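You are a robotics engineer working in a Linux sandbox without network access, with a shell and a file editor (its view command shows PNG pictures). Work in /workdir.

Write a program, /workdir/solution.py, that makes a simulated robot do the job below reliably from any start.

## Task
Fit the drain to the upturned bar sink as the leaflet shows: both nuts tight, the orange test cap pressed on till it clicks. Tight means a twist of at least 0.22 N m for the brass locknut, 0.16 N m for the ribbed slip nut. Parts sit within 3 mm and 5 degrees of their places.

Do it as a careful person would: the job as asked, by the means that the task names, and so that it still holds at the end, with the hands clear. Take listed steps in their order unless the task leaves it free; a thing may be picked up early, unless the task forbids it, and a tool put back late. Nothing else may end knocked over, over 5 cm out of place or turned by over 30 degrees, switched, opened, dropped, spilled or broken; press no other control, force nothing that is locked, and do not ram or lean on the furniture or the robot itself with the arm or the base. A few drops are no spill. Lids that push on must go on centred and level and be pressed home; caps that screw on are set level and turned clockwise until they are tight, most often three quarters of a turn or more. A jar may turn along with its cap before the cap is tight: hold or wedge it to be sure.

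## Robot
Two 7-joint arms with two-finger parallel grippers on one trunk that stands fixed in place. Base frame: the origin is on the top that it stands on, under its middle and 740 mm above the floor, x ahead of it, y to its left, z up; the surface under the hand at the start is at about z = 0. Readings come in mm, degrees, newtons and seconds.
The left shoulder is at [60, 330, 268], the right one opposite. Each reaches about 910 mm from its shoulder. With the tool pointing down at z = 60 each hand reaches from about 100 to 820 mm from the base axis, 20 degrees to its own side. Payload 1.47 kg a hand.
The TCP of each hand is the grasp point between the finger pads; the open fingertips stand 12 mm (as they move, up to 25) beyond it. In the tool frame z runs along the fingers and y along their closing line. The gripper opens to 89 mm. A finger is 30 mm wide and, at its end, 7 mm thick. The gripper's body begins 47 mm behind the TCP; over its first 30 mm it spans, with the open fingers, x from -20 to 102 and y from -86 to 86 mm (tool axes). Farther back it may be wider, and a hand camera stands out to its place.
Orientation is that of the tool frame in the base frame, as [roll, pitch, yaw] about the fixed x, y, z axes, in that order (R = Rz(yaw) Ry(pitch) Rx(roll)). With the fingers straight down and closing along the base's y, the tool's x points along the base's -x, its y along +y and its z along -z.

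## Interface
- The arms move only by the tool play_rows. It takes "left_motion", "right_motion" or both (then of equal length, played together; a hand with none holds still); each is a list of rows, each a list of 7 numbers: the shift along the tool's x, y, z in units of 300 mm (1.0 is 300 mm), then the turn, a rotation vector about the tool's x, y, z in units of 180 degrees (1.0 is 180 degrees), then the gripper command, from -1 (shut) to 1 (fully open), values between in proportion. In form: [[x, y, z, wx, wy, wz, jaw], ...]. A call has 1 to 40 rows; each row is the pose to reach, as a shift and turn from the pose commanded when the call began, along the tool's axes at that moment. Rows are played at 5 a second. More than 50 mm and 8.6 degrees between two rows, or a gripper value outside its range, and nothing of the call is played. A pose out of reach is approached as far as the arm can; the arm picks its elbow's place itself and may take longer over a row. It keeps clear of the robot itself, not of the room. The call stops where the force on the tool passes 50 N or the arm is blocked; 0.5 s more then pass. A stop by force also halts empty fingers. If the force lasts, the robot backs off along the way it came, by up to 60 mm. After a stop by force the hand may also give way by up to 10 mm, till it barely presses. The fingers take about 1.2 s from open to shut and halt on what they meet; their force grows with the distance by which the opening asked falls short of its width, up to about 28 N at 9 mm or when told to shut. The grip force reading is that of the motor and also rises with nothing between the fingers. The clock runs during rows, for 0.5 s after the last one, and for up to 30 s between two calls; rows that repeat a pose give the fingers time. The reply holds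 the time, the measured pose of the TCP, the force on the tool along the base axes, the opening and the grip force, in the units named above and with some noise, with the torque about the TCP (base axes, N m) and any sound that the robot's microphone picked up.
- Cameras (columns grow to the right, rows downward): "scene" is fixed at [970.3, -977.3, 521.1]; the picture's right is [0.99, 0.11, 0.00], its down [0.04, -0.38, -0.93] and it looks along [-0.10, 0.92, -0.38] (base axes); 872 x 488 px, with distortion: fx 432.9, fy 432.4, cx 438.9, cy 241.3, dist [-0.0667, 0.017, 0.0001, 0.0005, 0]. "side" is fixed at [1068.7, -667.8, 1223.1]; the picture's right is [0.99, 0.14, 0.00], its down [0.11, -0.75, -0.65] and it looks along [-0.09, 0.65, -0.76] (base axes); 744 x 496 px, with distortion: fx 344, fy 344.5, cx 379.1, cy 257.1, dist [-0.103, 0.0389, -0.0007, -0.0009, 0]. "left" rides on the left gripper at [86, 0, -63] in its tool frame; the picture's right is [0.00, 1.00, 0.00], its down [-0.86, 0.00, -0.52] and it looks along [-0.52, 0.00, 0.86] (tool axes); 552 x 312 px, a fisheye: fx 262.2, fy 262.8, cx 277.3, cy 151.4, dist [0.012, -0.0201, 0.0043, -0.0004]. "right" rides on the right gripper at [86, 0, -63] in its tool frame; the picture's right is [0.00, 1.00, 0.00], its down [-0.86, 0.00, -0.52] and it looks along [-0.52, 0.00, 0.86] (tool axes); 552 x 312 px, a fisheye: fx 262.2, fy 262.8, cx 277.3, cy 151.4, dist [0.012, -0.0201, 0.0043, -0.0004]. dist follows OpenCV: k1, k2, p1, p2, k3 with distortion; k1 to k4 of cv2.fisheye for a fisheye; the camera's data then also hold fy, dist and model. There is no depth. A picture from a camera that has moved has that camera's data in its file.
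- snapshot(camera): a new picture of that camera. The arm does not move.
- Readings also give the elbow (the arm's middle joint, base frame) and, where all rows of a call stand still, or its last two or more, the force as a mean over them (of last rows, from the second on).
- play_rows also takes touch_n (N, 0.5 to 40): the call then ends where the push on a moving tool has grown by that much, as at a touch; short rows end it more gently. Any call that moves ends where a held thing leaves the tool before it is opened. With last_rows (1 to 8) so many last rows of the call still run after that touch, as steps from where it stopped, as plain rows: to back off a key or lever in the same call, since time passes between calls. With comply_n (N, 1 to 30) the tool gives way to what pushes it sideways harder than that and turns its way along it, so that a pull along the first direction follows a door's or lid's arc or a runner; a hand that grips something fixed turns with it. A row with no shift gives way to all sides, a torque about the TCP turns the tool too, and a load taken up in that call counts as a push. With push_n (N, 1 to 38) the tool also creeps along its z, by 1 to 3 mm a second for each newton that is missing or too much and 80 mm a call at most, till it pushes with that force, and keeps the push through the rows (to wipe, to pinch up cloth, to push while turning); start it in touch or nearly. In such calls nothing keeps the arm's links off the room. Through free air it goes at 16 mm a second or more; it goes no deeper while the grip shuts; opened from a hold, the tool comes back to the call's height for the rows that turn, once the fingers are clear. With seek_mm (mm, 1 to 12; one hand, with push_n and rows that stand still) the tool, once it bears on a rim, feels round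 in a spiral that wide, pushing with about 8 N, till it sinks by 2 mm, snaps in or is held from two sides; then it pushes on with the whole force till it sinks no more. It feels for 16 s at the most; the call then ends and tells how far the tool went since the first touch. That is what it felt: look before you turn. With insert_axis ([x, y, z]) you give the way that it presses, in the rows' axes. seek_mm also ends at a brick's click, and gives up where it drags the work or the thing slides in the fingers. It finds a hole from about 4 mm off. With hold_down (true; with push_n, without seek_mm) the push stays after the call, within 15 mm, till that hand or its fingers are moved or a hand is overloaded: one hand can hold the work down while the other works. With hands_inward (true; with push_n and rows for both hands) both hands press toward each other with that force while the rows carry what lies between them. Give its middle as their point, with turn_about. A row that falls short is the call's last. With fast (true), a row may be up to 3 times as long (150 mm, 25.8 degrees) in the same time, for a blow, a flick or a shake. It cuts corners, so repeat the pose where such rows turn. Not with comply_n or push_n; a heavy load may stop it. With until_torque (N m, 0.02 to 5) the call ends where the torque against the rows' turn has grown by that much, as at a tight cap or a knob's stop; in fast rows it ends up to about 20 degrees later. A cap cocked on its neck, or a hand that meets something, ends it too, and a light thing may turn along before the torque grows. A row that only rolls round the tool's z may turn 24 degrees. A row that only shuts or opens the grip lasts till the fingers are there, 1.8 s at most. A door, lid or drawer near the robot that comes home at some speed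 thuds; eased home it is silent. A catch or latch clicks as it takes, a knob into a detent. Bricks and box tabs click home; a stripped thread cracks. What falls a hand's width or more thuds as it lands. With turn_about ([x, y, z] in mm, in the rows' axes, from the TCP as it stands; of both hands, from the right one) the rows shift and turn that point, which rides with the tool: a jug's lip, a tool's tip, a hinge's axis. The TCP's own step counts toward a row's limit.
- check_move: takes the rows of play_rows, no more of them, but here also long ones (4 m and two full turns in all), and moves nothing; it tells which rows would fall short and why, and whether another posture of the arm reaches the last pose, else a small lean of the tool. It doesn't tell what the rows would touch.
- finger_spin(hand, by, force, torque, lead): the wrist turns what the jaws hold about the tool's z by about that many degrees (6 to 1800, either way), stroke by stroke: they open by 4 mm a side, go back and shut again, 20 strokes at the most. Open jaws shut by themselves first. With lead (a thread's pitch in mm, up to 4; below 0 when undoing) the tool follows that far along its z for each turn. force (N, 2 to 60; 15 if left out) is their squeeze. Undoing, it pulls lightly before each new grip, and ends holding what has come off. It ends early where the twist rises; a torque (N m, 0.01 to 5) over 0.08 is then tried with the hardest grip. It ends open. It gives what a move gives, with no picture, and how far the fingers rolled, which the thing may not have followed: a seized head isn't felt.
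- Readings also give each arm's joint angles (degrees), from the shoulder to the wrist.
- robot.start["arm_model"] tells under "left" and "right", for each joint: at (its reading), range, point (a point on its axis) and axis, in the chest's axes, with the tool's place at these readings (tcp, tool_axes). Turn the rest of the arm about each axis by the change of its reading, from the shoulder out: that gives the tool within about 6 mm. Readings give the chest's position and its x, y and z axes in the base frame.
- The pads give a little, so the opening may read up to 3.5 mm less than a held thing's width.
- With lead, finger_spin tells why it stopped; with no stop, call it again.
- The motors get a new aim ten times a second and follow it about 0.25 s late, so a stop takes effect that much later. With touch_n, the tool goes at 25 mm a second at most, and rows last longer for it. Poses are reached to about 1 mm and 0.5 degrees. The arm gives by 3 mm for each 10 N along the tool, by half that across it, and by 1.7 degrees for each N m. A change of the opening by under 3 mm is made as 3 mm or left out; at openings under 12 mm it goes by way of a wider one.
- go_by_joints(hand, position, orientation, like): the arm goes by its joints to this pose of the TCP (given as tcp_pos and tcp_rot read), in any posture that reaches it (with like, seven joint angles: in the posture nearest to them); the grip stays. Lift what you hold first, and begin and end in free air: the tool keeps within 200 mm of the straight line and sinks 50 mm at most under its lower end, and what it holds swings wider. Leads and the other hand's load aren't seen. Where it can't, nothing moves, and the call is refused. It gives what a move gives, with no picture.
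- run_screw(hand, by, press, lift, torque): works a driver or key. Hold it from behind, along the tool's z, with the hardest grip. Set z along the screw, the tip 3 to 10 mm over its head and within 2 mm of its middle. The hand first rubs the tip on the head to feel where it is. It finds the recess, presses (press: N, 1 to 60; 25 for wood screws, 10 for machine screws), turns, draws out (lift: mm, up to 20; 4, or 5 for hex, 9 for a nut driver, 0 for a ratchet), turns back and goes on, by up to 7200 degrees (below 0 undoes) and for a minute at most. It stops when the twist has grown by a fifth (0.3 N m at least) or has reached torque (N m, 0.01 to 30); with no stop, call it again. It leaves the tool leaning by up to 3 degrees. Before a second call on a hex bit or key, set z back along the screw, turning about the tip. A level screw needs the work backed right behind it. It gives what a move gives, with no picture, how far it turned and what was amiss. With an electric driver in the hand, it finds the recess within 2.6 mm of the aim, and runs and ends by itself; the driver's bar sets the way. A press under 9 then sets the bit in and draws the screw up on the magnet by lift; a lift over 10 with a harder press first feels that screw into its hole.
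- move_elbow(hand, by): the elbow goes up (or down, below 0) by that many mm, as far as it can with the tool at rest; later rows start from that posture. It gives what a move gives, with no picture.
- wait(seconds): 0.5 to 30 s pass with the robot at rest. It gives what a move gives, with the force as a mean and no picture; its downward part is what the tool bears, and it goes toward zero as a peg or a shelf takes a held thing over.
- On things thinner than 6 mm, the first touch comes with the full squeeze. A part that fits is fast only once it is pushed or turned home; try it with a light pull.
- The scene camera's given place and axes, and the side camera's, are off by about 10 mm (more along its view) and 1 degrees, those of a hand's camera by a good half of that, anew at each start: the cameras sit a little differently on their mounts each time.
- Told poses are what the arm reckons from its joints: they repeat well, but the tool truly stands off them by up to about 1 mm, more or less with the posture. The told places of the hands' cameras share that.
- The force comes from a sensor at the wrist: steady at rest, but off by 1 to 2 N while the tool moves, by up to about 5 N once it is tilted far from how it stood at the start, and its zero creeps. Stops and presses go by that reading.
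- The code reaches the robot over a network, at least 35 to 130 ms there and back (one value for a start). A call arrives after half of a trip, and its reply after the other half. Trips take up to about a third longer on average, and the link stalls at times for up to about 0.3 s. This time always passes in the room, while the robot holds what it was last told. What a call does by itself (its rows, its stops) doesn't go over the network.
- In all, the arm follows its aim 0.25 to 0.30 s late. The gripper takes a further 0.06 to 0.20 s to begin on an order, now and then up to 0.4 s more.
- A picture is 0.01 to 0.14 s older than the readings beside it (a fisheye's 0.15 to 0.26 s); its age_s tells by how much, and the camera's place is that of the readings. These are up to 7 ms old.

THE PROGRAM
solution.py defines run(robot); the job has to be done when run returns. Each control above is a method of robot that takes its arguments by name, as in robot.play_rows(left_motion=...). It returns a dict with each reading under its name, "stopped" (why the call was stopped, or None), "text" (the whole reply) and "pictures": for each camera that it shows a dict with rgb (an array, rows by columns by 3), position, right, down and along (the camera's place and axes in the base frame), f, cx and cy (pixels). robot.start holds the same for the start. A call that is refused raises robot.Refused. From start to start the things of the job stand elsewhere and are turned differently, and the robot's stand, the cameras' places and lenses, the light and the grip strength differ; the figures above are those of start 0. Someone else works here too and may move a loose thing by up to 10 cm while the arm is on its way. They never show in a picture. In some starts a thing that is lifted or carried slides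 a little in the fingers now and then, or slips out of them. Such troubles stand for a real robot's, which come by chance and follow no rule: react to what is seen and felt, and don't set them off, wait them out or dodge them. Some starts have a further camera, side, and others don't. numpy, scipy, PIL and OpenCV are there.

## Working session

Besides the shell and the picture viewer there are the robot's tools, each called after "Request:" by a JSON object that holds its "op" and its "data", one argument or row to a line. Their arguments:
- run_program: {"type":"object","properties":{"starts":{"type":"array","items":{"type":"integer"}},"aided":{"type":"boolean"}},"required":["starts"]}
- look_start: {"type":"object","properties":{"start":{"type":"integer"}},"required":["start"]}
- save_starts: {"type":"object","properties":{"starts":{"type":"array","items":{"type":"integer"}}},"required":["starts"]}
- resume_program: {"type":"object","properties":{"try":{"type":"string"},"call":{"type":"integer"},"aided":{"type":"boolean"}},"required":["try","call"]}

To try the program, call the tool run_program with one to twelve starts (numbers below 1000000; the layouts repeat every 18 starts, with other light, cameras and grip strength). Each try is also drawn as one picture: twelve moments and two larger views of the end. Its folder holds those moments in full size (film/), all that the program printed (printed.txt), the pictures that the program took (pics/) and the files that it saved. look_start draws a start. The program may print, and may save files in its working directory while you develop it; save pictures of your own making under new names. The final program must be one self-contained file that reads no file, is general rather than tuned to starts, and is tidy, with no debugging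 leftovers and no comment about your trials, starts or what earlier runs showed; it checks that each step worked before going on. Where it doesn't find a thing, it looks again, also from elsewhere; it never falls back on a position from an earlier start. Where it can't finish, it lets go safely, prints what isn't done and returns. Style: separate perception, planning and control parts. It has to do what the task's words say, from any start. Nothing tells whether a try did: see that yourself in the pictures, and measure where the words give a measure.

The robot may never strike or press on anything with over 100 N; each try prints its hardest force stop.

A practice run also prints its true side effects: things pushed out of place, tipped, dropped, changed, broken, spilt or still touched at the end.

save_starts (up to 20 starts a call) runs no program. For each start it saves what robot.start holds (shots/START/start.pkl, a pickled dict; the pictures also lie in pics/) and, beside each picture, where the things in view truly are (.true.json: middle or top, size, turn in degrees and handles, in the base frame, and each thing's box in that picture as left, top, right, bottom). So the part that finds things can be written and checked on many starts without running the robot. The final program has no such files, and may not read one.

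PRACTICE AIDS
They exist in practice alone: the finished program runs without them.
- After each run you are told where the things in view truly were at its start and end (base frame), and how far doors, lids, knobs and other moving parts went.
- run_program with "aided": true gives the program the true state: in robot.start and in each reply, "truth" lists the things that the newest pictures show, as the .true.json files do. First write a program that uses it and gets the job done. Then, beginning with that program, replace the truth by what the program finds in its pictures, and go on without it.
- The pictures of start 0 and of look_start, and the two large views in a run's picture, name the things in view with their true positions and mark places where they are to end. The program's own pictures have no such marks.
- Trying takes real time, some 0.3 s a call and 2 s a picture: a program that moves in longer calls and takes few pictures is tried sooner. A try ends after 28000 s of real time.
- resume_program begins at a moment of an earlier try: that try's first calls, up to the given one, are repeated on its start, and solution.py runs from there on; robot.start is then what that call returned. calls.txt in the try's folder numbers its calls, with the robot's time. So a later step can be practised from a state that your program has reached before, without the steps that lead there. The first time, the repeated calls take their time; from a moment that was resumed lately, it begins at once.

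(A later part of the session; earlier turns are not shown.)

```bash
cd /workdir; cat src/f_grasp.py src/g_arm.py
```

```text
PRE_OPEN, PINCH_OPENING = 15.0, 40.0
TAMPS = ((44.0, 117.0), (50.0, 0.0))  # openings, and how low the spigot lets the fingertips go with each
STANDOFFS = (115.0, 50.0)
PALM = 47.0
STROKE_RESERVE = 30.0
DRAG = 40.0
WASHER_LEAN = 17.0  # with more, the fingers meet the spigot before the washer's collar is in it
SLANTS = ((50, 0), (58, 2), (42, 4), (68, 6), (80, 12), (90, 16), (100, 22), (115, 44), (130, 48))
CAMERA_PLACE, CAMERA_AXIS = vec(86, 0, -63), unit(vec(-0.52, 0, 0.86))


def leaning(yaw, lean):
    """Tool orientation with the camera on the side `yaw`, and the fingers tipped towards that side by `lean`."""
    return pointing_down(yaw) @ turn((0, lean, 0))


def view_options(target, distance, yaw, lean, freedom=30):
    """Tool poses from which the hand's camera has the target in the middle, as near to the given view as may be."""
    options = []
    for turned, tipped, nearer in itertools.product(range(-freedom, freedom + 1, 15), (0, -12, 12, 24), (0, 0.12)):
        axes = leaning(yaw + turned, lean + tipped)
        tool = Pose(target - axes @ (CAMERA_PLACE + distance * (1 - nearer) * CAMERA_AXIS), axes)
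        options.append(Option(0.3 * abs(turned) + 0.5 * abs(tipped) + 60 * nearer, [tool]))
    return options


def floor_under(part, pose):
    """Height that the fingertips may go down to beside a part; astride the rings' rails that is their board."""
    level = min(LEVELS, key=lambda height: abs(height - part.shape.lowest(pose)))
    return BOARD_TOP if level == RAIL_TOP and not part.offset else level


def grasp_pose(part, pose, axes, floor):
    """Tool pose that holds the part with this orientation, and how far the fingertips then reach past its band."""
    band = pose.place(vec(0, 0, part.band)) + part.offset * axes[:, 1]
    corner = 15.0 * abs(axes[2, 0]) + (part.width / 2 + 7) * abs(axes[2, 1])
    overlap = min(part.overlap[0], (band[2] - corner - floor - (0.0 if part in RINGS else 1.5)) / -axes[2, 2])
    return Pose(band - axes[:, 2] * (fingertip(part.width) - overlap), axes), overlap


def lying_orientations(pose, slants):
    """Tool orientations that close across a lying tube, at the given angles to its axis, each with what it costs."""
    side = unit(np.cross(UP, pose.axis))
    for (slant, cost), flip in itertools.product(slants, (1, -1)):
        down = turn(side, -slant) @ -pose.axis
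        yield np.column_stack([np.cross(flip * side, down), flip * side, down]), cost


def upright_orientations(cell, part, pose, across):
    """Tool orientations whose closing line is square to the part's axis, each with what it costs.

    `across` is the bearing at which the fingers had best close, if there is one.
    """
    if part.shape.flats:
        yaws = bearing(pose.axes[:, 0]) + 22.5 + np.arange(0, 360, 45)
    else:
        yaws = np.arange(0, 360, 15) + (bearing((cell.board or cell.bench).axes[:, 0]) if across is None else across)
    for yaw, lean in itertools.product(yaws, (0, 12, -12, 24, -24, 36, -36)):
        closing = unit(np.cross(-pose.axis, heading(yaw)))
        axes = np.column_stack([np.cross(closing, -pose.axis), closing, -pose.axis]) @ turn((0, lean, 0))
        askew = 0.0 if across is None else abs(wrap(yaw - 90 - across, 180))
        if axes[2, 2] < -0.72 and askew < 28:
            yield axes, 0.9 * abs(lean) + 0.6 * askew + 40 * abs(closing[2])


def grasp_options(cell, part, across=None, failed=()):
    """Ways to take a loose part; those like the tool poses that have failed cost more."""
    pose, options = cell.loose[part], []
    lowest = floor_under(part, pose)
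    blocks = cell.part_blocks(but=part) + [cell.bowl(-10 if lowest == BOWL_TOP else 0)]
    if gap_xy(pose.centre, cell.sink.centre) > 12:
        blocks += [shape.bounds(at) for shape, at in cell.stack()]
    for axes, cost in lying_orientations(pose, SLANTS) if pose.tilt > 60 else upright_orientations(cell, part, pose, across):
        for floor in sorted({lowest, max(lowest, BOARD_TOP)}):
            tool, overlap = grasp_pose(part, pose, axes, floor)
            poses = [tool.drawn_back(distance) for distance in STANDOFFS] + [tool]
            near = blocks + (cell.board_blocks() if floor < BOARD_TOP else [])
            gap = min(hand_gap(at, part.width + PRE_OPEN, near) for at in (poses[1], tool.drawn_back(25), tool))
            repeats = sum((axes[:, 1] @ other.axes[:, 1]) ** 4 for other in failed if gap_xy(other.centre, tool.centre) < 25)
            if overlap >= part.overlap[1] and gap > 1.5:
                options.append(Option(cost + max(15 - gap, 0) + 15 * (floor > lowest) + 40 * repeats, poses, overlap - part.overlap[1]))
                break
    return options


def drag_options(cell, part):
    """Ways to put a corner of the shut fingers in or on a part by the bowl and draw it out: above, near, down and away."""
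    pose, blocks, options = cell.loose[part], [cell.bowl(), *cell.part_blocks(but=part)], []
    local = cell.sink.local(pose.centre)[:2]
    if not 0 < np.abs(local).max() - BOWL_HALF < 70 or pose.centre[2] > 50:
        return []
    out = cell.sink.axes[:, :2] @ (np.sign(local) * (np.abs(local) == np.abs(local).max()))
    slack = max(part.shape.profile[:, 0].min() - 5, 0) if pose.tilt < 60 else 0.0
    for askew, lean in itertools.product((0, 20, -20, 40, -40), (-20, -28, 40, 48)):
        axes = leaning(bearing(out) + askew + 180 * (lean > 0), lean)
        down = Pose(at_height(pose.centre, -3) - axes @ vec(-15 * np.sign(lean), 0, fingertip(0)), axes)
        near, away = down.raised(2 * pose.centre[2] + 12), Pose(down.centre + (DRAG + slack) * out, axes)
        gap = min(hand_gap(at, 0.0, blocks) for at in (near, down, away))
        if gap > 1.5:
            options.append(Option(0.2 * abs(askew) + max(15 - gap, 0), [near.drawn_back(130), near, down, away]))
    return options


def lay_down_options(cell, part, held, origin):
    """Ways to lay a part on the bare bench near where it was taken, turned to any side."""
    lying, options = part.flattened(held.carried_by(origin)), []
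    rest = lying.centre[2] - part.shape.lowest(lying)
    for offset, angle in itertools.product(disc(380, 45), range(0, 360, 45)):
        pose = Pose(at_height(lying.centre + offset, rest), turn(UP, angle) @ lying.axes)
        if cell.is_free(pose.place(np.outer((-25, 0, 25), UP)), 42):
            tool = Pose(np.zeros(3)).within(held).carried_by(pose)
            options.append(Option(np.linalg.norm(offset) / 4, [tool.raised(110), tool.raised(15), tool]))
    return options


def tool_holding(held, centre, yaw):
    """Tool pose that puts a part, held at `held` in the tool frame, upright at `centre`; the fingers close along yaw - 90."""
    side = unit(vec(0, 1, 0) - held.axis * held.axis[1])
    axes = turn(UP, yaw) @ np.array([np.cross(held.axis, side), -side, held.axis])
    return Pose(centre - axes @ held.centre, axes)


def lowering(cell, part, held, target, yaw):
    """Tool poses that bring a held part down on the stack: high enough to see, just over the top, and at the lowest."""
    top = cell.stack_top()
    over, near, down = (tool_holding(held, at_height(target, z), yaw) for z in (top - part.shape.low + 60, top - part.shape.low + 8, part.release[0]))
    palm = down.centre[2] + (PALM - 5) * -down.axis[2] - 20 * abs(down.axes[2, 0])
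    return [over, near, down.raised(max(top - palm, 0.0) if part is SLIP_NUT else 0.0)]


def vantage(part, held, tool, point):
    """The nearest pose behind the given one from which the hand's camera sees the point past the held part."""
    back = -unit(at_height(tool.axis, 0))
    axes = turn(np.cross(back, UP), max(130 - tool.tilt, 0)) @ tool.axes
    for distance in range(0, 240, 15):
        at = Pose(tool.centre + distance * back, axes)
        hidden = part.shape.bounds(held.carried_by(at)).hides(point, at.place(CAMERA_PLACE))
        if not hidden and unit(at.local(point) - CAMERA_PLACE) @ CAMERA_AXIS > 0.9:
            return Pose(at.centre + min(distance, 25) * back, axes)
    return tool


def place_options(cell, part, held, failed_yaws=()):
    """Ways to put a held part on the stack. Their poses: where to look from, then those of the lowering."""
    top, options = at_height(cell.sink.centre, cell.stack_top()), []
    for yaw in range(0, 360, 30):
        poses = lowering(cell, part, held, top, yaw)
        repeats = sum(abs(wrap(yaw - failed)) < 50 for failed in failed_yaws)
        if hand_gap(poses[-1], part.width, [cell.bowl()]) > 0:
            options.append(Option(20.0 * repeats, [vantage(part, held, poses[0], top), *poses]))
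    return options


def probe_groups(part):
    """Where a part is tried round the aim, nearest first. Its place is less sure along the pads (x) than across them."""
    grid = 1.7 * part.play * np.array([(i + j / 2, 0.866 * j, 0) for i, j in itertools.product(range(-7, 8), repeat=2)])
    far = np.linalg.norm(grid / vec(1.65, 1, 1), axis=1)
    grid, far = grid[np.argsort(far)], np.sort(far)
    return [grid[(far >= low) & (far < high)] for low, high in ((0, 0.1), (0, 1.5), (1.5, 2.5), (2.5, 3.4))]


def wrench_pose(part, nut, yaw):
    """Tool pose whose fingers hold a nut on the spigot."""
    thread = THREADS[part]
    axes = leaning(yaw, thread.lean)
    return Pose(nut - axes[:, 2] * (fingertip(part.width) - thread.overlap), axes)


def wrench_options(part, pose):
    """Ways to reach a nut and to turn it through a stroke. Their poses: far, near, holding, and along the stroke."""
    yaws = bearing(pose.axes[:, 0]) + 22.5 + np.arange(0, 360, 45) if part.shape.flats else np.arange(0, 360, 20)
    options = []
    for (rank, stroke), yaw in itertools.product(enumerate(THREADS[part].strokes), yaws):
        arc = [wrench_pose(part, pose.centre, yaw - angle) for angle in np.arange(0, stroke + STROKE_RESERVE + 1, 30)]
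        options.append(Option(12.0 * rank, [arc[0].drawn_back(100).raised(50), arc[0].drawn_back(55), *arc], stroke))
    return options


def press_options(top):
    """Shut fingertips straight down on a point: high above it, just above it, and pressing."""
    return [Option(0.0, [Pose(top + UP * (fingertip(0) + rise), pointing_down(yaw)) for rise in (70, 6, -15)]) for yaw in range(0, 360, 30)]


def tamp_options(cell, part, askew):
    """Fingertips astride the spigot, over a ring that is hung up: above it, near it, and down in two stages.

    One finger is best over the ring's high side, or `askew` degrees round from there.
    """
    tips = [(TAMPS[0][0], SPIGOT_TOP + 45), (TAMPS[0][0], SPIGOT_TOP + 5)]
    tips += [(opening, max(lowest, part.rest + part.shape.high - 1)) for opening, lowest in TAMPS]
    options = []
    for angle in range(0, 360, 30):
        axes = pointing_down(bearing(cell.fitted[part].axis) + 90 + askew + angle)
        poses = [Pose(at_height(cell.sink.centre, z + fingertip(opening)), axes) for opening, z in tips]
        options.append(Option(0.4 * abs(wrap(angle, 180)), poses))
    return options


def pinch_options(leaflet, shift):
    """Ways to pinch the leaflet's top edge and to slide it along that edge."""
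    face, options = leaflet_face(leaflet), []
    for along, side, swing in itertools.product((-40, -100, -160), (90, -90), (0, 20, -20, 40, -40)):
        axes = face.axes @ turn(UP, side) @ turn((0, swing, 0))
        tool = Pose(face.place(vec(0, along, 18)) - fingertip(0) * axes[:, 2], axes)
        options.append(Option(0.15 * abs(swing), [tool.drawn_back(90), tool, Pose(tool.centre + shift, axes)]))
    return options


def is_hooked(cell, kin, posture):
    """Whether the arm reaches forward over the rod behind the bench, with its elbow behind it and well short of its free end."""
    rod = cell.rail(300.0)
    elbow = (kin.balls(posture[None])[0, kin.ball_link == 2][-1] - rod.centre) @ rod.axes
    return kin.clearance(posture[None], [rod])[0] < 0 and elbow[0] < 0 and elbow[1] > 70 - rod.half[1]


def unhooking(posture):
    """Postures that lead the left arm's elbow round the rod's free end, leaning back while the shoulder swings."""
    return np.array([posture, (min(posture[0], 0), -58, 0, 120, 0, 70, 0.8 * posture[6]), (-72, -70, 0, 103, 0, 64, 0.4 * posture[6]),
                     (-105, -67, 15, 102, 0, 62, 0.2 * posture[6]), (-110, -40, 70, 105, 10, 62, 0), (-125, -22, 120, 105, 15, 60, 0)])


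def leaflet_shift(cell, kin, route):
    """The least slide of the leaflet along its edge that takes it out of the route's way."""
    postures = evenly_spaced(route, 80)
    for distance in range(0, 200, 10):
        shift = -distance * cell.leaflet.axes[:, 1]
        moved = replace(cell, leaflet=Pose(cell.leaflet.centre + shift, cell.leaflet.axes))
        if kin.gaps(postures, moved.leaflet_blocks())[:, :-1].min() > 18:
            return shift
    raise Setback("the leaflet cannot be moved out of the left arm's way")


class Arm:
    """Control of one arm. It keeps the last readings and the pose that was last commanded."""

    def __init__(self, robot, readings, name, prepare):
        self.robot, self.readings, self.name = robot, readings, name
        self.prepare = prepare  # is told of each straight move beforehand
        self.kin = Kinematics(readings, name)
        self.aim, self.asked_opening = self.tool, self.opening
        self.mount = self.wood = None
        self.snaps = 0

    def reading(self, key):
        return np.array(self.readings[f"{self.name}_{key}"], float)

    @property
    def tool(self):
        return Pose(self.reading("tcp_pos"), Rotation.from_euler("xyz", self.reading("tcp_rot"), degrees=True).as_matrix())

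    @property
    def posture(self):
        return self.reading("joint angles")

    @property
    def opening(self):
        return float(self.reading("width"))

    @property
    def force(self):
        return self.reading("ft_force")

    def twist_about(self, point):
        """Torque (N m) with which the tool is held back when it turns clockwise about an upright line through the point."""
        return (self.reading("wrist_torque") + np.cross(self.tool.centre - point, self.force) / 1000)[2]

    def call(self, control, **arguments):
        try:
            reply = getattr(self.robot, control)(**arguments)
        except self.robot.Refused as refusal:
            raise NoWay(f"{control} was refused: {refusal}") from refusal
        self.readings.update(reply)
        self.snaps += any(line.startswith("heard") and ("snap" in line or "click" in line) for line in reply["text"].splitlines())
        return reply

    def play(self, poses, **options):
        """Lead the tool through the poses, one a row. Returns why it stopped early, or None."""
        jaw = float(np.clip(self.asked_opening / 44.4 - 1, -1, 1))
        for first in range(0, len(poses), 40):
            steps = [pose.within(self.aim) for pose in poses[first:first + 40]]
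            rows = [[*map(float, step.centre / 300), *map(float, turn_between(np.eye(3), step.axes) / 180), jaw] for step in steps]
            reply = self.call("play_rows", **{f"{self.name}_motion": rows}, **options)
            stopped = reply["stopped"] or ("out of reach" if "out of reach" in reply["text"] else None)
            self.aim = self.tool if stopped else poses[first:first + 40][-1]
            if stopped:
                return stopped
        return None

    def head_for(self, goal, step, **options):
        """Go straight towards the goal; open fingers go on when something that they brushed comes free of them."""
        self.prepare(self, [goal])
        for _ in range(3):
            stopped = self.play(poses_between(self.aim, goal, step, 8.0), **options)
            if not (stopped and "left the tool" in stopped and self.asked_opening):
                break
        return stopped

    def move(self, goal, step=25.0):
        stopped = self.head_for(goal, step)
        if stopped:
            raise Setback(f"the {self.name} arm was stopped: {stopped}")

    def feel(self, goal, step=1.5, force=3.5):
        """Move slowly towards the goal until something is touched; whether that happened."""
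        return self.head_for(goal, step, touch_n=force) is not None

    def settle(self, goal):
        """Move there, and work off what the arm falls short by."""
        self.move(goal)
        for _ in range(3):
            miss = np.concatenate([goal.centre - self.tool.centre, turn_between(self.tool.axes, goal.axes)])
            if np.linalg.norm(miss[:3]) < 0.35:
                break
            self.move(self.aim.nudged(0.8 * miss))

    def shift(self, offset, step=25.0):
        self.move(Pose(self.aim.centre + offset, self.aim.axes), step)

    def grip(self, opening):
        if opening != self.asked_opening:
            self.asked_opening = opening
            self.play([self.aim])

    def go_by_joints(self, posture, goal=None):
        goal = goal or self.kin.pose(posture)
        angles = Rotation.from_matrix(goal.axes).as_euler("xyz", degrees=True)
        stopped = self.call("go_by_joints", hand=self.name, position=goal.centre.tolist(), orientation=angles.tolist(),
                            like=posture.tolist())["stopped"]
        self.aim = self.tool if stopped else goal
        if stopped:
            raise Setback(f"the {self.name} arm was stopped: {stopped}")

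    def rest(self, seconds=0.5):
        self.call("wait", seconds=seconds)

    def look(self, screens):
        """A picture from the hand's camera, once the arm is at rest."""
        self.rest()
        view = View(self.robot.snapshot(camera=self.name)["pictures"][self.name], self.tool, self.opening, screens, self.wood)
        return view if self.mount is None else view.remount(self.mount)
```

```bash
cd /workdir; cat src/h_mover.py src/i_scout.py
```

```text
class Mover:
    """Carries out plans: whole-arm journeys, and short straight moves that are checked beforehand."""

    def __init__(self, robot, cell):
        readings = dict(robot.start)
        self.cell, self.arms = cell, [Arm(robot, readings, name, self.mind_the_rod) for name in ("right", "left")]
        self.right, self.left = self.arms
        self.planner = Planner(cell, self.arms)

    def look(self, arm):
        other = self.planner.other(arm)
        return arm.look(other.kin.blocks(other.posture, 0.0))

    def start(self, options, arms, leaflet=True, accept=None):
        """Bring one of the arms to the first pose of the best option that works out; returns that plan."""
        plans = (plan for plan in self.planner.plans(options, arms, leaflet) if accept is None or accept(plan.arm, plan.option))
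        for plan in itertools.islice(plans, 8):
            if self.make_room(plan) and self.travel(plan.arm, plan.posture):
                self.mind_the_rod(plan.arm, plan.option.poses)
                if self.is_clear(plan.arm, plan.option.poses, leaflet):
                    return plan
        raise NoWay("no safe way there was found")

    def start_right_handed(self, options):
        """The same for long work, which is left to the arm by the rod only where the other cannot do it."""
        with suppress(NoWay):
            return self.start(options, [self.right])
        return self.start(options, [self.left])

    def mind_the_rod(self, arm, poses):
        """The arm picks its elbow's place itself and may have let it creep towards the rod: swing it back."""
        if arm is self.left and self.cell.unhooked:
            with suppress(NoWay):
                for posture in self.planner.elbow_swing(arm, poses):
                    arm.go_by_joints(posture, arm.aim)

    def is_clear(self, arm, poses, leaflet=True):
        blocks, posture = self.planner.blocks_for(arm, leaflet), arm.posture[None]
        now = arm.kin.clearance(posture, blocks, fingers=False)[0]
        return self.planner.gaps_along(arm, posture, [arm.tool, *poses], blocks)[0] > min(6.0, now - 2.0)

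    def move_clear(self, arm, goals):
        """Move straight to the first of the goals that the arm has room for, if there is one."""
        for goal in goals:
            if self.is_clear(arm, [goal]):
                return arm.move(goal)

    def travel(self, arm, posture):
        """Go by joints along a planned route; it is planned anew where the arm strays from it."""
        with suppress(NoWay):
            for _ in range(3):
                if all(self.follow_leg(arm, waypoint) for waypoint in self.planner.route(arm, posture)):
                    return True
        return False

    @staticmethod
    def follow_leg(arm, waypoint):
        start = arm.posture
        count = int(np.abs(waypoint - start)[:6].max() / 40) + 1
        for posture in np.linspace(start, waypoint, count + 1)[1:]:
            arm.go_by_joints(posture)
            if np.abs(arm.posture - posture).max() > 12:
                return False
        return True

    def make_room(self, plan):
        """Send the other arm away if it is near where this plan leads; whether it is then out of the way."""
        arm, other = plan.arm, self.planner.other(plan.arm)

        def gap():
            return self.planner.gaps_along(arm, plan.posture[None], plan.option.poses, other.kin.blocks(other.posture))[0]

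        near = min(np.linalg.norm(pose.centre - other.tool.centre) for pose in plan.option.poses) < 250
        way = arm.kin.clearance(joint_line(arm.posture, plan.posture), other.kin.blocks(other.posture)).min()
        if (near or way < 35 or gap() < 35) and (other is self.right or self.cell.unhooked):
            self.park(other, arm.kin.blocks(plan.posture))
        return gap() > self.planner.SAFE_GAP

    def park(self, arm, keep_off=()):
        """Put an arm away to its own side."""
        side = np.sign(arm.kin.shoulder[1])
        options = [Option(0.2 * abs(angle - 30), [Pose(at_height(arm.kin.shoulder + reach * heading(side * angle), 300), pointing_down(side * angle))])
                   for angle, reach in itertools.product((30, 10, 50, -10, -25), (480, 560))]
        return any(self.travel(arm, plan.posture) for plan in itertools.islice(self.planner.plans(options, [arm], keep_off=keep_off), 3))

    def withdraw(self, arm):
        """Take the hand out from among the things into free air."""
        blocks = self.cell.air_blocks()
        for _ in range(8):
            if arm.kin.clearance(arm.posture[None], blocks)[0] <= 12:
                self.move_clear(arm, [arm.aim.raised(30), arm.aim.drawn_back(30)])

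    def unhook(self):
        """Bring the left elbow round the rod. Its shoulder would sweep the leaflet, so the right hand holds that aside."""
        cell, left = self.cell, self.left
        if is_hooked(cell, left.kin, left.posture):
            route, home = unhooking(left.posture), cell.leaflet
            shift = leaflet_shift(cell, left.kin, route)
            if shift.any():
                self.pinch_leaflet(shift)
                self.slide_leaflet(shift)
            try:
                for posture in widen(left.kin, route, self.planner.blocks_for(left) + cell.air_blocks())[2::2]:
                    left.go_by_joints(posture)
            finally:
                if shift.any():
                    self.slide_leaflet(home.centre - cell.leaflet.centre)
                    self.right.grip(PINCH_OPENING)
                    self.right.move(self.right.aim.drawn_back(90))
        cell.unhooked = True
        cell.rail_passed = left.kin.clearance(left.posture[None], [cell.rail(300.0)])[0] > 20

    def pinch_leaflet(self, shift):
        right = self.right
        poses = self.start(pinch_options(self.cell.leaflet, shift), [right], leaflet=False).option.poses
        right.grip(PINCH_OPENING)
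        if not right.feel(poses[1], step=5.0, force=5.0):
            right.grip(0.0)
        if not 1.0 < right.opening < 8.0:
            right.grip(PINCH_OPENING)
            right.move(poses[0])
            raise Setback("the fingers did not get hold of the leaflet's edge")

    def slide_leaflet(self, shift):
        self.right.shift(shift, step=8.0)
        self.cell.leaflet = Pose(self.cell.leaflet.centre + shift, self.cell.leaflet.axes)


class Scout:
    """Takes the hand cameras to where they see things, and keeps the cell up to date."""
    OVERVIEWS = (((400, 0, 0), 90), ((480, -20, 0), 0), ((480, -150, 0), 45), ((480, 100, 0), 30))
    SPIGOT_VIEWS = ((300, 0, 24), (190, -70, 0), (190, 20, 0), (190, 110, 12))
    SEARCH_SPOTS = ((0, 330), (0, -300), (-130, 430), (130, 430), (130, 200), (-130, 220), (130, -200), (-130, -200), (130, 0), (-130, 0))
    SEEN, HELD, ON_STACK = 1.0, 1.0, 1.15  # least scores of a part that is loose, in the hand, on the spigot
    SPIGOT_SEEN, STACK_SEEN, BOARD_SEEN, SINK_SEEN, LEAFLET_SEEN = 0.38, 0.3, 0.5, 0.3, 0.25

    def __init__(self, mover):
        self.mover, self.cell = mover, mover.cell
        self.sink_lost = False

    def view_of(self, arms, target, distance, yaw, lean, freedom=30, opening=0.0):
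        arm = self.mover.start(view_options(target, distance, yaw, lean, freedom), arms).arm
        arm.grip(opening)
        return self.mover.look(arm)

    def survey(self):
        """Find sink, leaflet, bench and parts with the right hand, which is free from the start."""
        cell, right, views = self.cell, self.mover.right, []
        cell.sink = cell.leaflet = cell.bench = None
        for target, yaw in self.OVERVIEWS:
            views.append(self.view_of([right], vec(*target), 640, yaw, 31, 15))
            if len(views) > 1:
                (sink, sink_score), (leaflet, leaflet_score) = find_sink(views, vec(450, 0, 0)), find_leaflet(views)
                if sink_score > self.SINK_SEEN and leaflet_score > self.LEAFLET_SEEN:
                    break
        else:
            raise Setback("the sink and the leaflet were not both found")
        cell.sink, cell.leaflet = sink, leaflet
        close = self.calibrate(right, views)
        cell.leaflet = fit(LEAFLET, find_leaflet(views)[0], views + close, LEVEL_SLACK)
        cell.bench = find_bench(views + close, cell.leaflet)
        self.spot_board(views + close[:1])
        self.spot_parts(views[-1])
        self.spot_parts(close[0])

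    def calibrate(self, arm, earlier=()):
        """Find how the camera sits on its hand from views of the bare spigot; returns those views."""
        side, views = -np.sign(arm.kin.shoulder[1]), []
        for distance, yaw, lean in self.SPIGOT_VIEWS:
            views.append(self.view_of([arm], self.cell.sink.centre, distance, side * yaw, lean, 60))
        mount, sink = calibrate([*earlier, *views], self.cell.sink)
        if agreement(SPIGOT, sink, views) < self.SPIGOT_SEEN:
            raise Setback("the spigot was not found")
        arm.mount, arm.wood, self.cell.sink = mount, views[0].wood, sink
        return views

    def calibrate_left(self):
        self.spot_parts(self.calibrate(self.mover.left)[0])

    def find_sink_again(self, arms):
        cell = self.cell
        views = [self.view_of(arms, at_height(cell.sink.centre, 0), 560, yaw, 24, 180) for yaw in (0, 90)]
        sink, score = find_sink(views, cell.sink.centre)
        if score < self.SINK_SEEN:
            raise Setback("the sink was not found")
        turned = wrap(bearing(sink.axes[:, 0]) - bearing(cell.sink.axes[:, 0]), 90)
        cell.move_sink(Pose(sink.centre, turn(UP, turned) @ cell.sink.axes))
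        self.check_stack(self.view_of(arms, cell.sink.centre, 230, 0, 0, 180))

    def spot_board(self, views):
        """Find the board with the pegs, on the sink's left; the one on its right holds the rings."""
        cell = self.cell
        pose, score = find_board(views, cell.sink.centre + cell.bench.axes @ vec(0, 330, 0))
        on_the_left = (pose.centre - cell.sink.centre) @ cell.bench.axes[:, 1] > 0
        if score > self.BOARD_SEEN and on_the_left and cell.rim(0).distance(pose.centre) > 50:
            cell.board = pose

    def spot_parts(self, view):
        """Note the parts that the view shows among those whose place is not known."""
        wanted = [part for part in PARTS if part not in self.cell.loose and part not in self.cell.fitted]
        self.note_loose([(sighting, part) for part in wanted for sighting in sight_loose(part, view, self.cell)])

    def note_loose(self, found):
        """Take over the clear ones among pairs of sighting and part; each spot holds one part."""
        for sighting, part in sorted(found, key=lambda pair: -pair[0].score):
            free = all(gap_xy(sighting.pose.centre, pose.centre) > 30 for pose in self.cell.loose.values())
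            if sighting.score > self.SEEN and free and part not in self.cell.loose:
                self.cell.loose[part] = sighting.pose

    def search(self, part, last_seen):
        """Look for a part where it was last seen, and then all over the sink and the bench."""
        cell = self.cell
        if last_seen is not None and gap_xy(last_seen, cell.sink.centre) < 80:
            self.note_fitted(self.sight_fitted(self.side_view(part.rest), part, part.rest), part, part.rest)
        spots = [at_height(cell.sink.centre, 0) + cell.bench.axes @ vec(x, y, 0) for x, y in self.SEARCH_SPOTS]
        if last_seen is not None:
            spots = [at_height(last_seen, 0)] + sorted(spots, key=lambda spot: gap_xy(spot, last_seen))
        for spot in spots:
            if part not in cell.loose and part not in cell.fitted:
                with suppress(NoWay):
                    self.search_view(part, self.view_of(self.mover.arms, spot, 400, 0, 24, 180))
        if part not in cell.loose and part not in cell.fitted:
            raise Setback(f"the {part.name} was not found")

    def search_view(self, part, view):
        self.spot_board([view])
        self.spot_parts(view)
        if part not in self.cell.loose:
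            found = sight_loose(part, view, self.cell, any_way=True) + sight_on_sink(part, view, self.cell)
            self.note_loose([(sighting, part) for sighting in found])

    def examine(self, part):
        """Correct the pose of a loose part from close views of two of its sides."""
        views = []
        for yaw in (0, 90):
            options = view_options(self.cell.loose[part].centre, 210, yaw, 12, 180)
            self.look_closer(self.mover.start(options, self.mover.arms).arm, part, views)

    def look_closer(self, arm, part, views):
        """Add a view of a loose part, and correct its pose. Views from before it was moved are dropped."""
        cell, view = self.cell, self.mover.look(arm)
        before = cell.loose.pop(part)
        sighting = sight_again(part, view, before, cell)
        if sighting.score < self.SEEN:
            self.spot_parts(view)
            raise Setback(f"the {part.name} is no longer where it was")
        views[:] = [*views, view] if gap_xy(sighting.pose.centre, before.centre) < 5 else [view]
        cell.loose[part] = pose = refine(part, sighting.pose, views, cell)
        if any(block.distance(pose.centre) < 60 for block in cell.board_blocks()):
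            cell.board = fit(BOARD, cell.board, views, (1, 1, 0.01, 0.01, 0.01, 0.3), [(part.shape, pose)])

    def check_stack(self, view, others=()):
        """Correct the sink's place from a view of the stack."""
        sighting = sight_stack(view, self.cell, others)
        self.sink_lost = sighting.score < self.STACK_SEEN
        if self.sink_lost:
            raise Setback("the sink is no longer where it was")
        self.cell.move_sink(sighting.pose)

    def inspect(self, view, part, height):
        """Note how the part sits on the spigot. What does not look right is looked at again from the side."""
        first = self.sight_fitted(view, part, height)
        if not self.note_fitted(first, part, height):
            second = self.sight_fitted(self.side_view(height), part, height)
            self.note_fitted(second if second.score > first.score - 0.1 else first, part, height)
        if part not in self.cell.fitted:
            raise Setback(f"the {part.name} is not seen on the spigot")

    def side_view(self, height):
        for arm in self.mover.arms:
            self.mover.withdraw(arm)
        return self.view_of(self.mover.arms, at_height(self.cell.sink.centre, height), 240, 0, -20, 180, opening=75.0)

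    def sight_fitted(self, view, part, height):
        """Look for the part on the spigot, where it is expected at that height."""
        self.cell.centre_on_stack(part, height)
        self.check_stack(view)
        return sight_on_stack(part, view, self.cell, self.cell.fitted[part])

    def note_fitted(self, sighting, part, height):
        """Take over a sighting on the spigot; whether it shows the part resting well at that height."""
        cell = self.cell
        cell.fitted[part] = sighting.pose
        if sighting.score < self.ON_STACK:
            del cell.fitted[part]
        elif cell.rests_well(part) and abs(sighting.pose.centre[2] - height) < 2.8:
            cell.centre_on_stack(part, height)
            return True
        return False
```

```bash
cd /workdir; cat src/j_fitter.py
```

```text
@dataclass
class Grasp:
    part: Part
    arm: Arm
    held: Pose    # the part in the tool frame
    origin: Pose  # the tool when it took the part
    width: float
    failed_yaws: list = field(default_factory=list)


class Fitter:
    """The handwork: taking, placing, screwing down and pressing on."""
    MOST_TURNS, HARDEST_PRESS = 5.0, 44.0

    def __init__(self, mover, scout):
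        self.mover, self.scout, self.cell = mover, scout, mover.cell
        self.grasp = None
        self.failed_grasps, self.placeable, self.last_seen = [], {}, {}
        self.tamp_angles = itertools.cycle((0, 0, 90, 45))

    def take(self, part, for_spigot=True):
        """Pick a part up, as a rule in such a way that it can go on the spigot."""
        cell, views, part = self.cell, [], self.as_it_lies(part)

        def suits(arm, option):
            return not for_spigot or self.can_place(arm, part, cell.loose[part].within(option.poses[-1]))

        self.last_seen[part] = cell.loose[part].centre
        across = bearing(cell.bench.axes[:, 0]) if self.on_rails(part) else None
        arm = self.go_to_part(part, across, suits)
        for _ in range(6):
            self.scout.look_closer(arm, part, views)
            part = self.as_it_lies(part)
            across = rail_bearing(views[0], cell.loose[part]) - 90 if self.on_rails(part) else None
            option = self.nearby_grasp(arm, part, across, suits)
            if option is None:
                arm, views = self.go_to_part(part, across, suits), []
                continue
            was_near = np.linalg.norm(option.poses[1].centre - arm.tool.centre) < 8
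            arm.grip(part.width + PRE_OPEN)
            arm.settle(option.poses[1])
            if was_near:
                return self.close_on(arm, part, option)
        raise Setback(f"the {part.name} is not seen in the same place twice")

    def on_rails(self, part):
        return part in RINGS and abs(part.shape.lowest(self.cell.loose[part]) - RAIL_TOP) < 5

    def lies_flat(self, part):
        return self.cell.loose[part].tilt < 8 and not self.on_rails(part)

    def as_it_lies(self, part):
        """The part with the grip that suits it: flat on a top, the thin friction ring can be had only by its wall."""
        if part != FRICTION_RING:
            return part
        return FRICTION_RING_BY_WALL if self.lies_flat(part) else FRICTION_RING

    def can_place(self, arm, part, held):
        """Whether the arm could bring the part to the spigot, held like that."""
        if part is WASHER and held.tilt < 180 - WASHER_LEAN:
            return False
        key = arm.name, part, part.offset, round(bearing(held.axis[[0, 2]]) / 6)
        if key not in self.placeable:
            self.placeable[key] = self.mover.planner.least_cost(place_options(self.cell, part, held), [arm]) < np.inf
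        return self.placeable[key]

    def go_to_part(self, part, across, suits):
        if self.cell.loose[part].tilt > (120 if part is TAILPIECE else 60):
            raise Setback(f"the {part.name} lies the wrong way up")
        arm = self.mover.start(grasp_options(self.cell, part, across, self.failed_grasps), self.mover.arms, accept=suits).arm
        arm.grip(part.width + PRE_OPEN)
        return arm

    def nearby_grasp(self, arm, part, across, suits):
        """The best grasp that a short straight move leads to, or None."""
        options, tool = grasp_options(self.cell, part, across, self.failed_grasps), arm.tool
        turns = [np.linalg.norm(turn_between(tool.axes, option.poses[1].axes)) for option in options]
        near = [(option.cost + 0.8 * angle, option) for option, angle in zip(options, turns)
                if angle < 35 and np.linalg.norm(np.cross(option.poses[1].centre - tool.centre, tool.axis)) < 45]
        for _, option in sorted(near, key=lambda pair: pair[0]):
            if self.mover.is_clear(arm, option.poses[1:]) and suits(arm, option):
                return option
        return None

    def close_on(self, arm, part, option):
        """Go down round the part, grip it, lift it and see that it has come along."""
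        pose, above, goal = self.cell.loose[part], arm.aim, option.poses[2]
        self.failed_grasps.append(goal)
        if arm.feel(goal.within(option.poses[1]).carried_by(above), step=3.0, force=4.0):
            arm.move(arm.aim.drawn_back(0.5))
            if (goal.centre - arm.tool.centre) @ goal.axis > option.scope + 1.0:
                arm.move(above)
                raise Setback(f"a finger met something beside the {part.name}")
        if part.offset and self.lies_flat(part):
            arm.grip(part.width + 6)
            arm.feel(arm.aim.raised(-4.0), force=2.5)  # a thin ring needs the fingertips right on the top that it lies on
        held = pose.within(arm.tool)
        self.shut_on(arm, part)
        if part.offset and self.on_rails(part):
            held = self.take_deeper(arm, part, held)
        self.failed_grasps.pop()
        self.grasp = Grasp(part, arm, Pose(vec(held.centre[0], -part.offset, held.centre[2]), held.axes), arm.tool, arm.opening)
        del self.cell.loose[part]
        on_stack = gap_xy(pose.centre, self.cell.sink.centre) < 12
        arm.move(arm.aim.raised(max(25, on_stack * (self.cell.stack_top() + 10 - part.shape.lowest(pose)))), step=8.0)
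        arm.move(arm.aim.drawn_back(50))
        self.check_held(self.mover.look(arm))

    @staticmethod
    def shut_on(arm, part):
        arm.grip(0.0)
        if abs(arm.opening - part.width) > (6.0 if part.offset else 3.5):
            arm.grip(part.width + PRE_OPEN)
            arm.move(arm.aim.drawn_back(50))
            raise Setback(f"the fingers did not close on the {part.name}")

    def take_deeper(self, arm, part, held):
        """Draw a ring that is held by its wall aside till the inner finger clears the rail, and take it lower down."""
        height = arm.tool.centre[2]
        arm.shift(14.0 * arm.tool.axes[:, 1] + 0.5 * UP, step=4.0)
        arm.grip(part.width + 6)
        arm.feel(arm.aim.raised(-6.0))
        self.shut_on(arm, part)
        return held.carried_by(arm.tool).raised(height - arm.tool.centre[2]).within(arm.tool)

    def drag_out(self, part):
        """Draw a part away from the bowl's wall with a corner of the shut fingers."""
        plan = self.mover.start(drag_options(self.cell, part), self.mover.arms)
        arm, (above, near, down, away) = plan.arm, plan.option.poses
        arm.grip(0.0)
        arm.settle(near)
        arm.feel(down)
        arm.feel(Pose(at_height(away.centre, arm.aim.centre[2] - 0.4), away.axes), step=3.0, force=10.0)
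        pose = self.cell.loose[part]
        self.cell.loose[part] = Pose(pose.centre + DRAG * unit(away.centre - down.centre), pose.axes)
        arm.move(arm.aim.raised(60))

    def check_grip(self):
        """Feel that the part is still between the fingers. One that has gone is looked for below the hand first."""
        grasp = self.grasp
        if grasp and grasp.arm.opening < max(grasp.width - 6, 0.4 * grasp.width):
            self.grasp, self.last_seen[grasp.part] = None, grasp.arm.tool.centre
            raise Setback(f"the {grasp.part.name} is not in the hand")

    def check_held(self, view):
        """See how the part now sits between the fingers."""
        self.check_grip()
        sighting = sight_held(self.grasp.part, view, self.grasp.held)
        if sighting.score > self.scout.HELD:
            self.grasp.held = sighting.pose

    def lay_ready(self):
        """Lay the held part down again, so placed and turned that it can be taken for the spigot."""
        grasp = self.grasp

        def is_handy(arm, option):
            cell = replace(self.cell, loose={**self.cell.loose, grasp.part: grasp.held.carried_by(option.poses[-1])})
            options = [option for option in grasp_options(cell, grasp.part) if option.cost < 8]
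            return self.mover.planner.least_cost(options, self.mover.arms) < 30

        self.set_down(lay_down_options(self.cell, grasp.part, grasp.held, grasp.origin), is_handy)

    def put_back(self):
        """Set the held part down where it was taken."""
        origin = self.grasp.origin
        self.set_down([Option(0.0, [origin.raised(25).drawn_back(70), origin.raised(25), origin])])

    def set_down(self, options, accept=None):
        grasp, arm = self.grasp, self.grasp.arm
        above, near, down = self.mover.start(options, [arm], accept=accept).option.poses
        arm.move(near)
        arm.feel(down.raised(-4))
        self.cell.loose[grasp.part] = grasp.held.carried_by(arm.tool)
        self.release(arm)
        arm.move(arm.aim.drawn_back(70))

    def release(self, arm):
        arm.grip(self.grasp.part.width + PRE_OPEN)
        self.grasp = None

    def place(self):
        """Lower the held part onto the stack, let it go there and see how it rests."""
        cell, grasp = self.cell, self.grasp
        part, arm = grasp.part, grasp.arm
        self.mover.start(place_options(cell, part, grasp.held, grasp.failed_yaws), [arm])
        target, yaw = self.find_target(self.mover.look(arm)), bearing(arm.tool.axes[:, 1]) + 90
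        grasp.failed_yaws.append(yaw)
        for probes in probe_groups(part):
            over, near, down = lowering(cell, part, grasp.held, target, yaw)
            if not self.mover.is_clear(arm, [over, near, down]):
                raise NoWay(f"the {part.name} cannot be lowered as it is held")
            arm.move(over)
            arm.settle(near)
            if self.lower(arm, down.within(near).carried_by(arm.aim), probes):
                break
            arm.move(over)
            self.check_held(self.mover.look(arm))
        else:
            raise Setback(f"the {part.name} did not go on")
        cell.fitted[part] = grasp.held.carried_by(arm.tool)
        self.last_seen[part] = cell.sink.centre
        self.release(arm)
        back = max(cell.stack_top() + 75 - arm.aim.centre[2], 40)
        self.mover.move_clear(arm, [arm.aim.drawn_back(back), arm.aim.raised(back)])
        self.scout.inspect(self.mover.look(arm), part, part.rest)

    def find_target(self, view):
        """The middle of the stack's top, from a view past the held part."""
        cell, grasp = self.cell, self.grasp
        self.check_held(view)
        hiding = [(grasp.part.shape, grasp.held.carried_by(view.tool))]
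        self.scout.check_stack(view, hiding)
        if TAILPIECE not in cell.fitted:
            return cell.sink.centre
        hiding += [(shape, pose) for shape, pose in cell.stack() if shape is not TAILPIECE.shape]
        tube = fit(TAILPIECE.shape, cell.fitted[TAILPIECE], [view], (1.5, 1.5, 0.1, 1, 1, 0.1), hiding)
        return tube.place(vec(0, 0, TAILPIECE.shape.high))

    def lower(self, arm, goal, probes):
        """Feel the part down; where it bears on a rim, try again a little to the side."""
        part, held = self.grasp.part, self.grasp.held
        for offset in probes:
            aside = Pose(goal.centre + turn(UP, bearing(goal.axes[:, 1]) + 90) @ offset, goal.axes)
            arm.move(Pose(at_height(aside.centre, arm.aim.centre[2]), goal.axes))
            arm.feel(aside)
            on_tips = part is WASHER and arm.tool.place(fingertip(part.width) * UP)[2] < SPIGOT_TOP + 2.2
            if on_tips or held.carried_by(arm.tool).centre[2] < part.release[1]:
                return True
            arm.move(arm.aim.raised(3.0))
        return False

    def tamp(self, part):
        """Push a ring that is hung up on the spigot down with the fingertips."""
        plan = self.mover.start(tamp_options(self.cell, part, next(self.tamp_angles)), self.mover.arms)
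        arm, (above, near, *stages) = plan.arm, plan.option.poses
        arm.grip(TAMPS[0][0])
        arm.settle(near)
        aim = arm.aim
        for (opening, _), down in zip(TAMPS, stages):
            arm.grip(opening)
            arm.feel(down.within(near).carried_by(aim), step=2.5, force=8.0)
            arm.move(arm.aim.raised(2.0))
        arm.move(above)
        arm.grip(75.0)
        self.scout.inspect(self.mover.look(arm), part, part.rest)

    def screw_down(self, part):
        """Turn a nut that rests on its thread stroke by stroke until it is tight; whether it is then seen on its seat."""
        thread, nut = THREADS[part], at_height(self.cell.sink.centre, self.cell.fitted[part].centre[2])
        plan = self.mover.start_right_handed(wrench_options(part, Pose(nut, self.cell.fitted[part].axes)))
        arm, (far, near, first), stroke = plan.arm, plan.option.poses[:3], plan.option.scope
        arm.grip(part.width + 11)
        self.scout.check_stack(self.mover.look(arm))
        nut = at_height(self.cell.sink.centre, nut[2])
        wrench = Wrench(arm, part, nut, bearing(first.axes[:, 1]) + 90)
        arm.settle(wrench.pose().drawn_back(55))
        if not wrench.engage():
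            arm.move(near)
            raise Setback(f"the fingers did not get round the {part.name}")
        if nut[2] < part.rest - 4:
            wrench.set_on_thread()
        tight = False
        while not tight and wrench.turned < 360 * self.MOST_TURNS:
            tight = wrench.stroke(stroke)
            self.cell.fitted[part] = Pose(wrench.nut, turn(UP, wrench.yaw - wrench.angle + 22.5))
            wrench.go_back()
        arm.move(wrench.pose().drawn_back(55))
        view = self.mover.look(arm)
        arm.move(far)
        self.scout.inspect(view, part, part.seat)
        return tight and self.cell.is_seated(part)

    def press_cap(self, snaps_before):
        """Press the cap home with the shut fingertips, harder and harder until it is heard to snap."""
        top = self.cell.fitted[CAP].place(vec(0, 0, CAP.shape.high))
        plan = self.mover.start(press_options(top), self.mover.arms)
        arm, (high, near, deep) = plan.arm, plan.option.poses
        arm.grip(0.0)
        arm.settle(near)
        idle = arm.force[2]
        arm.feel(near.raised(-12))
        for _ in range(14):
            push = arm.force[2] - idle
            if push > self.HARDEST_PRESS or (self.snaps() > snaps_before and push > 15):
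                break
            if arm.play([arm.aim.raised(-2.0)] * 2):
                break
        arm.move(high)
        arm.grip(60.0)
        self.scout.inspect(self.mover.look(arm), CAP, CAP.seat)
        return self.cell.is_seated(CAP) and self.snaps() > snaps_before

    def free_arms(self):
        return [arm for arm in self.mover.arms if not self.grasp or arm is not self.grasp.arm]

    def snaps(self):
        return sum(arm.snaps for arm in self.mover.arms)


class Wrench:
    """A hand used as a wrench on a nut. `angle` counts clockwise from where a stroke begins."""
    LAST_PACE, CREEP, SNUG = 6.0, 1.5, 0.15

    def __init__(self, arm, part, nut, yaw):
        self.arm, self.part, self.thread = arm, part, THREADS[part]
        self.nut, self.yaw, self.angle, self.turned = nut, yaw, 0.0, 0.0
        self.idle = 0.0

    def pose(self, angle=0.0, sunk=0.0):
        return wrench_pose(self.part, self.nut - sunk * UP, self.yaw - angle)

    def engage(self):
        self.arm.feel(self.pose(), step=3.0, force=5.0)
        return np.linalg.norm(self.arm.tool.centre - self.pose().centre) < 4

    def grip(self):
        self.idle = self.arm.twist_about(self.nut)
        self.arm.grip(0.0)
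        if abs(self.arm.opening - self.part.width) > 5:
            self.let_go()
            raise Setback(f"the fingers did not close on the {self.part.name}")

    def let_go(self):
        self.arm.grip(self.part.width + 11)

    def set_on_thread(self):
        """Lift a nut that has dropped past its thread and set it on the start; one that is on the thread stays."""
        self.grip()
        height = self.arm.tool.centre[2]
        self.arm.feel(self.pose().raised(self.part.rest + 3 - self.nut[2]))
        self.arm.feel(self.pose())
        self.nut = self.nut + UP * (self.arm.tool.centre[2] - height)
        self.let_go()
        self.arm.move(self.pose())

    def sinking(self, degrees):
        return min(self.thread.pitch * degrees / 360, self.nut[2] - self.part.seat)

    def stroke(self, end):
        """Turn the nut through a stroke and let go of it; whether it has proved tight."""
        self.grip()
        while self.angle < end - self.CREEP and self.turn_to(end):
            self.grip_anew()
            if self.tighten(end + STROKE_RESERVE) and self.twist_released() > self.thread.enough:
                return True
            self.grip_anew()
        self.let_go()
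        return False

    def grip_anew(self):
        self.let_go()
        self.arm.move(self.pose(self.angle))
        self.grip()

    def twist_released(self):
        """Let go; the twist that thereby falls away is the nut's own, whatever the sensor's zero has done."""
        gripped = self.steady_twist()
        self.let_go()
        return gripped - self.steady_twist()

    def steady_twist(self):
        twists = []
        for _ in range(3):
            self.arm.rest()
            twists.append(self.twist())
        return np.mean(twists)

    def turn_to(self, end):
        """Turn the nut on, following its thread; whether it became snug before the end."""
        start = self.angle
        nearly_home = self.nut[2] - self.sinking(end - start) < self.part.seat + 1.5
        angles = np.linspace(start, end, int((end - start) / (self.LAST_PACE if nearly_home else self.thread.pace)) + 2)[1:]
        stopped = self.arm.play([self.pose(angle, self.sinking(angle - start)) for angle in angles], until_torque=self.SNUG)
        self.advance(wrap(self.yaw - 90 - bearing(self.arm.tool.axes[:, 1]) - (start + end) / 2) + (start + end) / 2 if stopped else end)
        return stopped is not None

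    def advance(self, angle):
        self.nut = self.nut - UP * self.sinking(angle - self.angle)
        self.turned, self.angle = self.turned + angle - self.angle, angle

    def twist(self):
        return self.arm.twist_about(self.nut) - self.idle

    def tighten(self, end):
        """Creep on, leaning on the nut so that the sink stays put; whether the twist wanted was reached and kept."""
        firm_steps = slack_steps = 0
        while self.angle < end - self.CREEP and slack_steps < 7:
            self.arm.play([self.pose(self.angle + self.CREEP, 2.5)])
            self.advance(self.angle + self.CREEP)
            twist = self.twist()
            if twist > self.thread.enough:
                self.arm.rest()
                twist = min(twist, self.twist())
            firm_steps += twist > self.thread.enough
            slack_steps += twist < self.SNUG
            if twist > self.thread.twist or firm_steps == 4:
                return True
        return False

    def go_back(self):
        """Turn the open hand back to the stroke's start, or to the first of the nut's flats after it."""
        start = self.angle % 45 if self.part.shape.flats else 0.0
        angles = np.linspace(self.angle, start, int((self.angle - start) / (1.25 * self.thread.pace)) + 2)
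        if self.arm.play([self.pose(angle) for angle in angles]):
            raise Setback(f"the open hand caught on the {self.part.name}")
        self.angle = start
```

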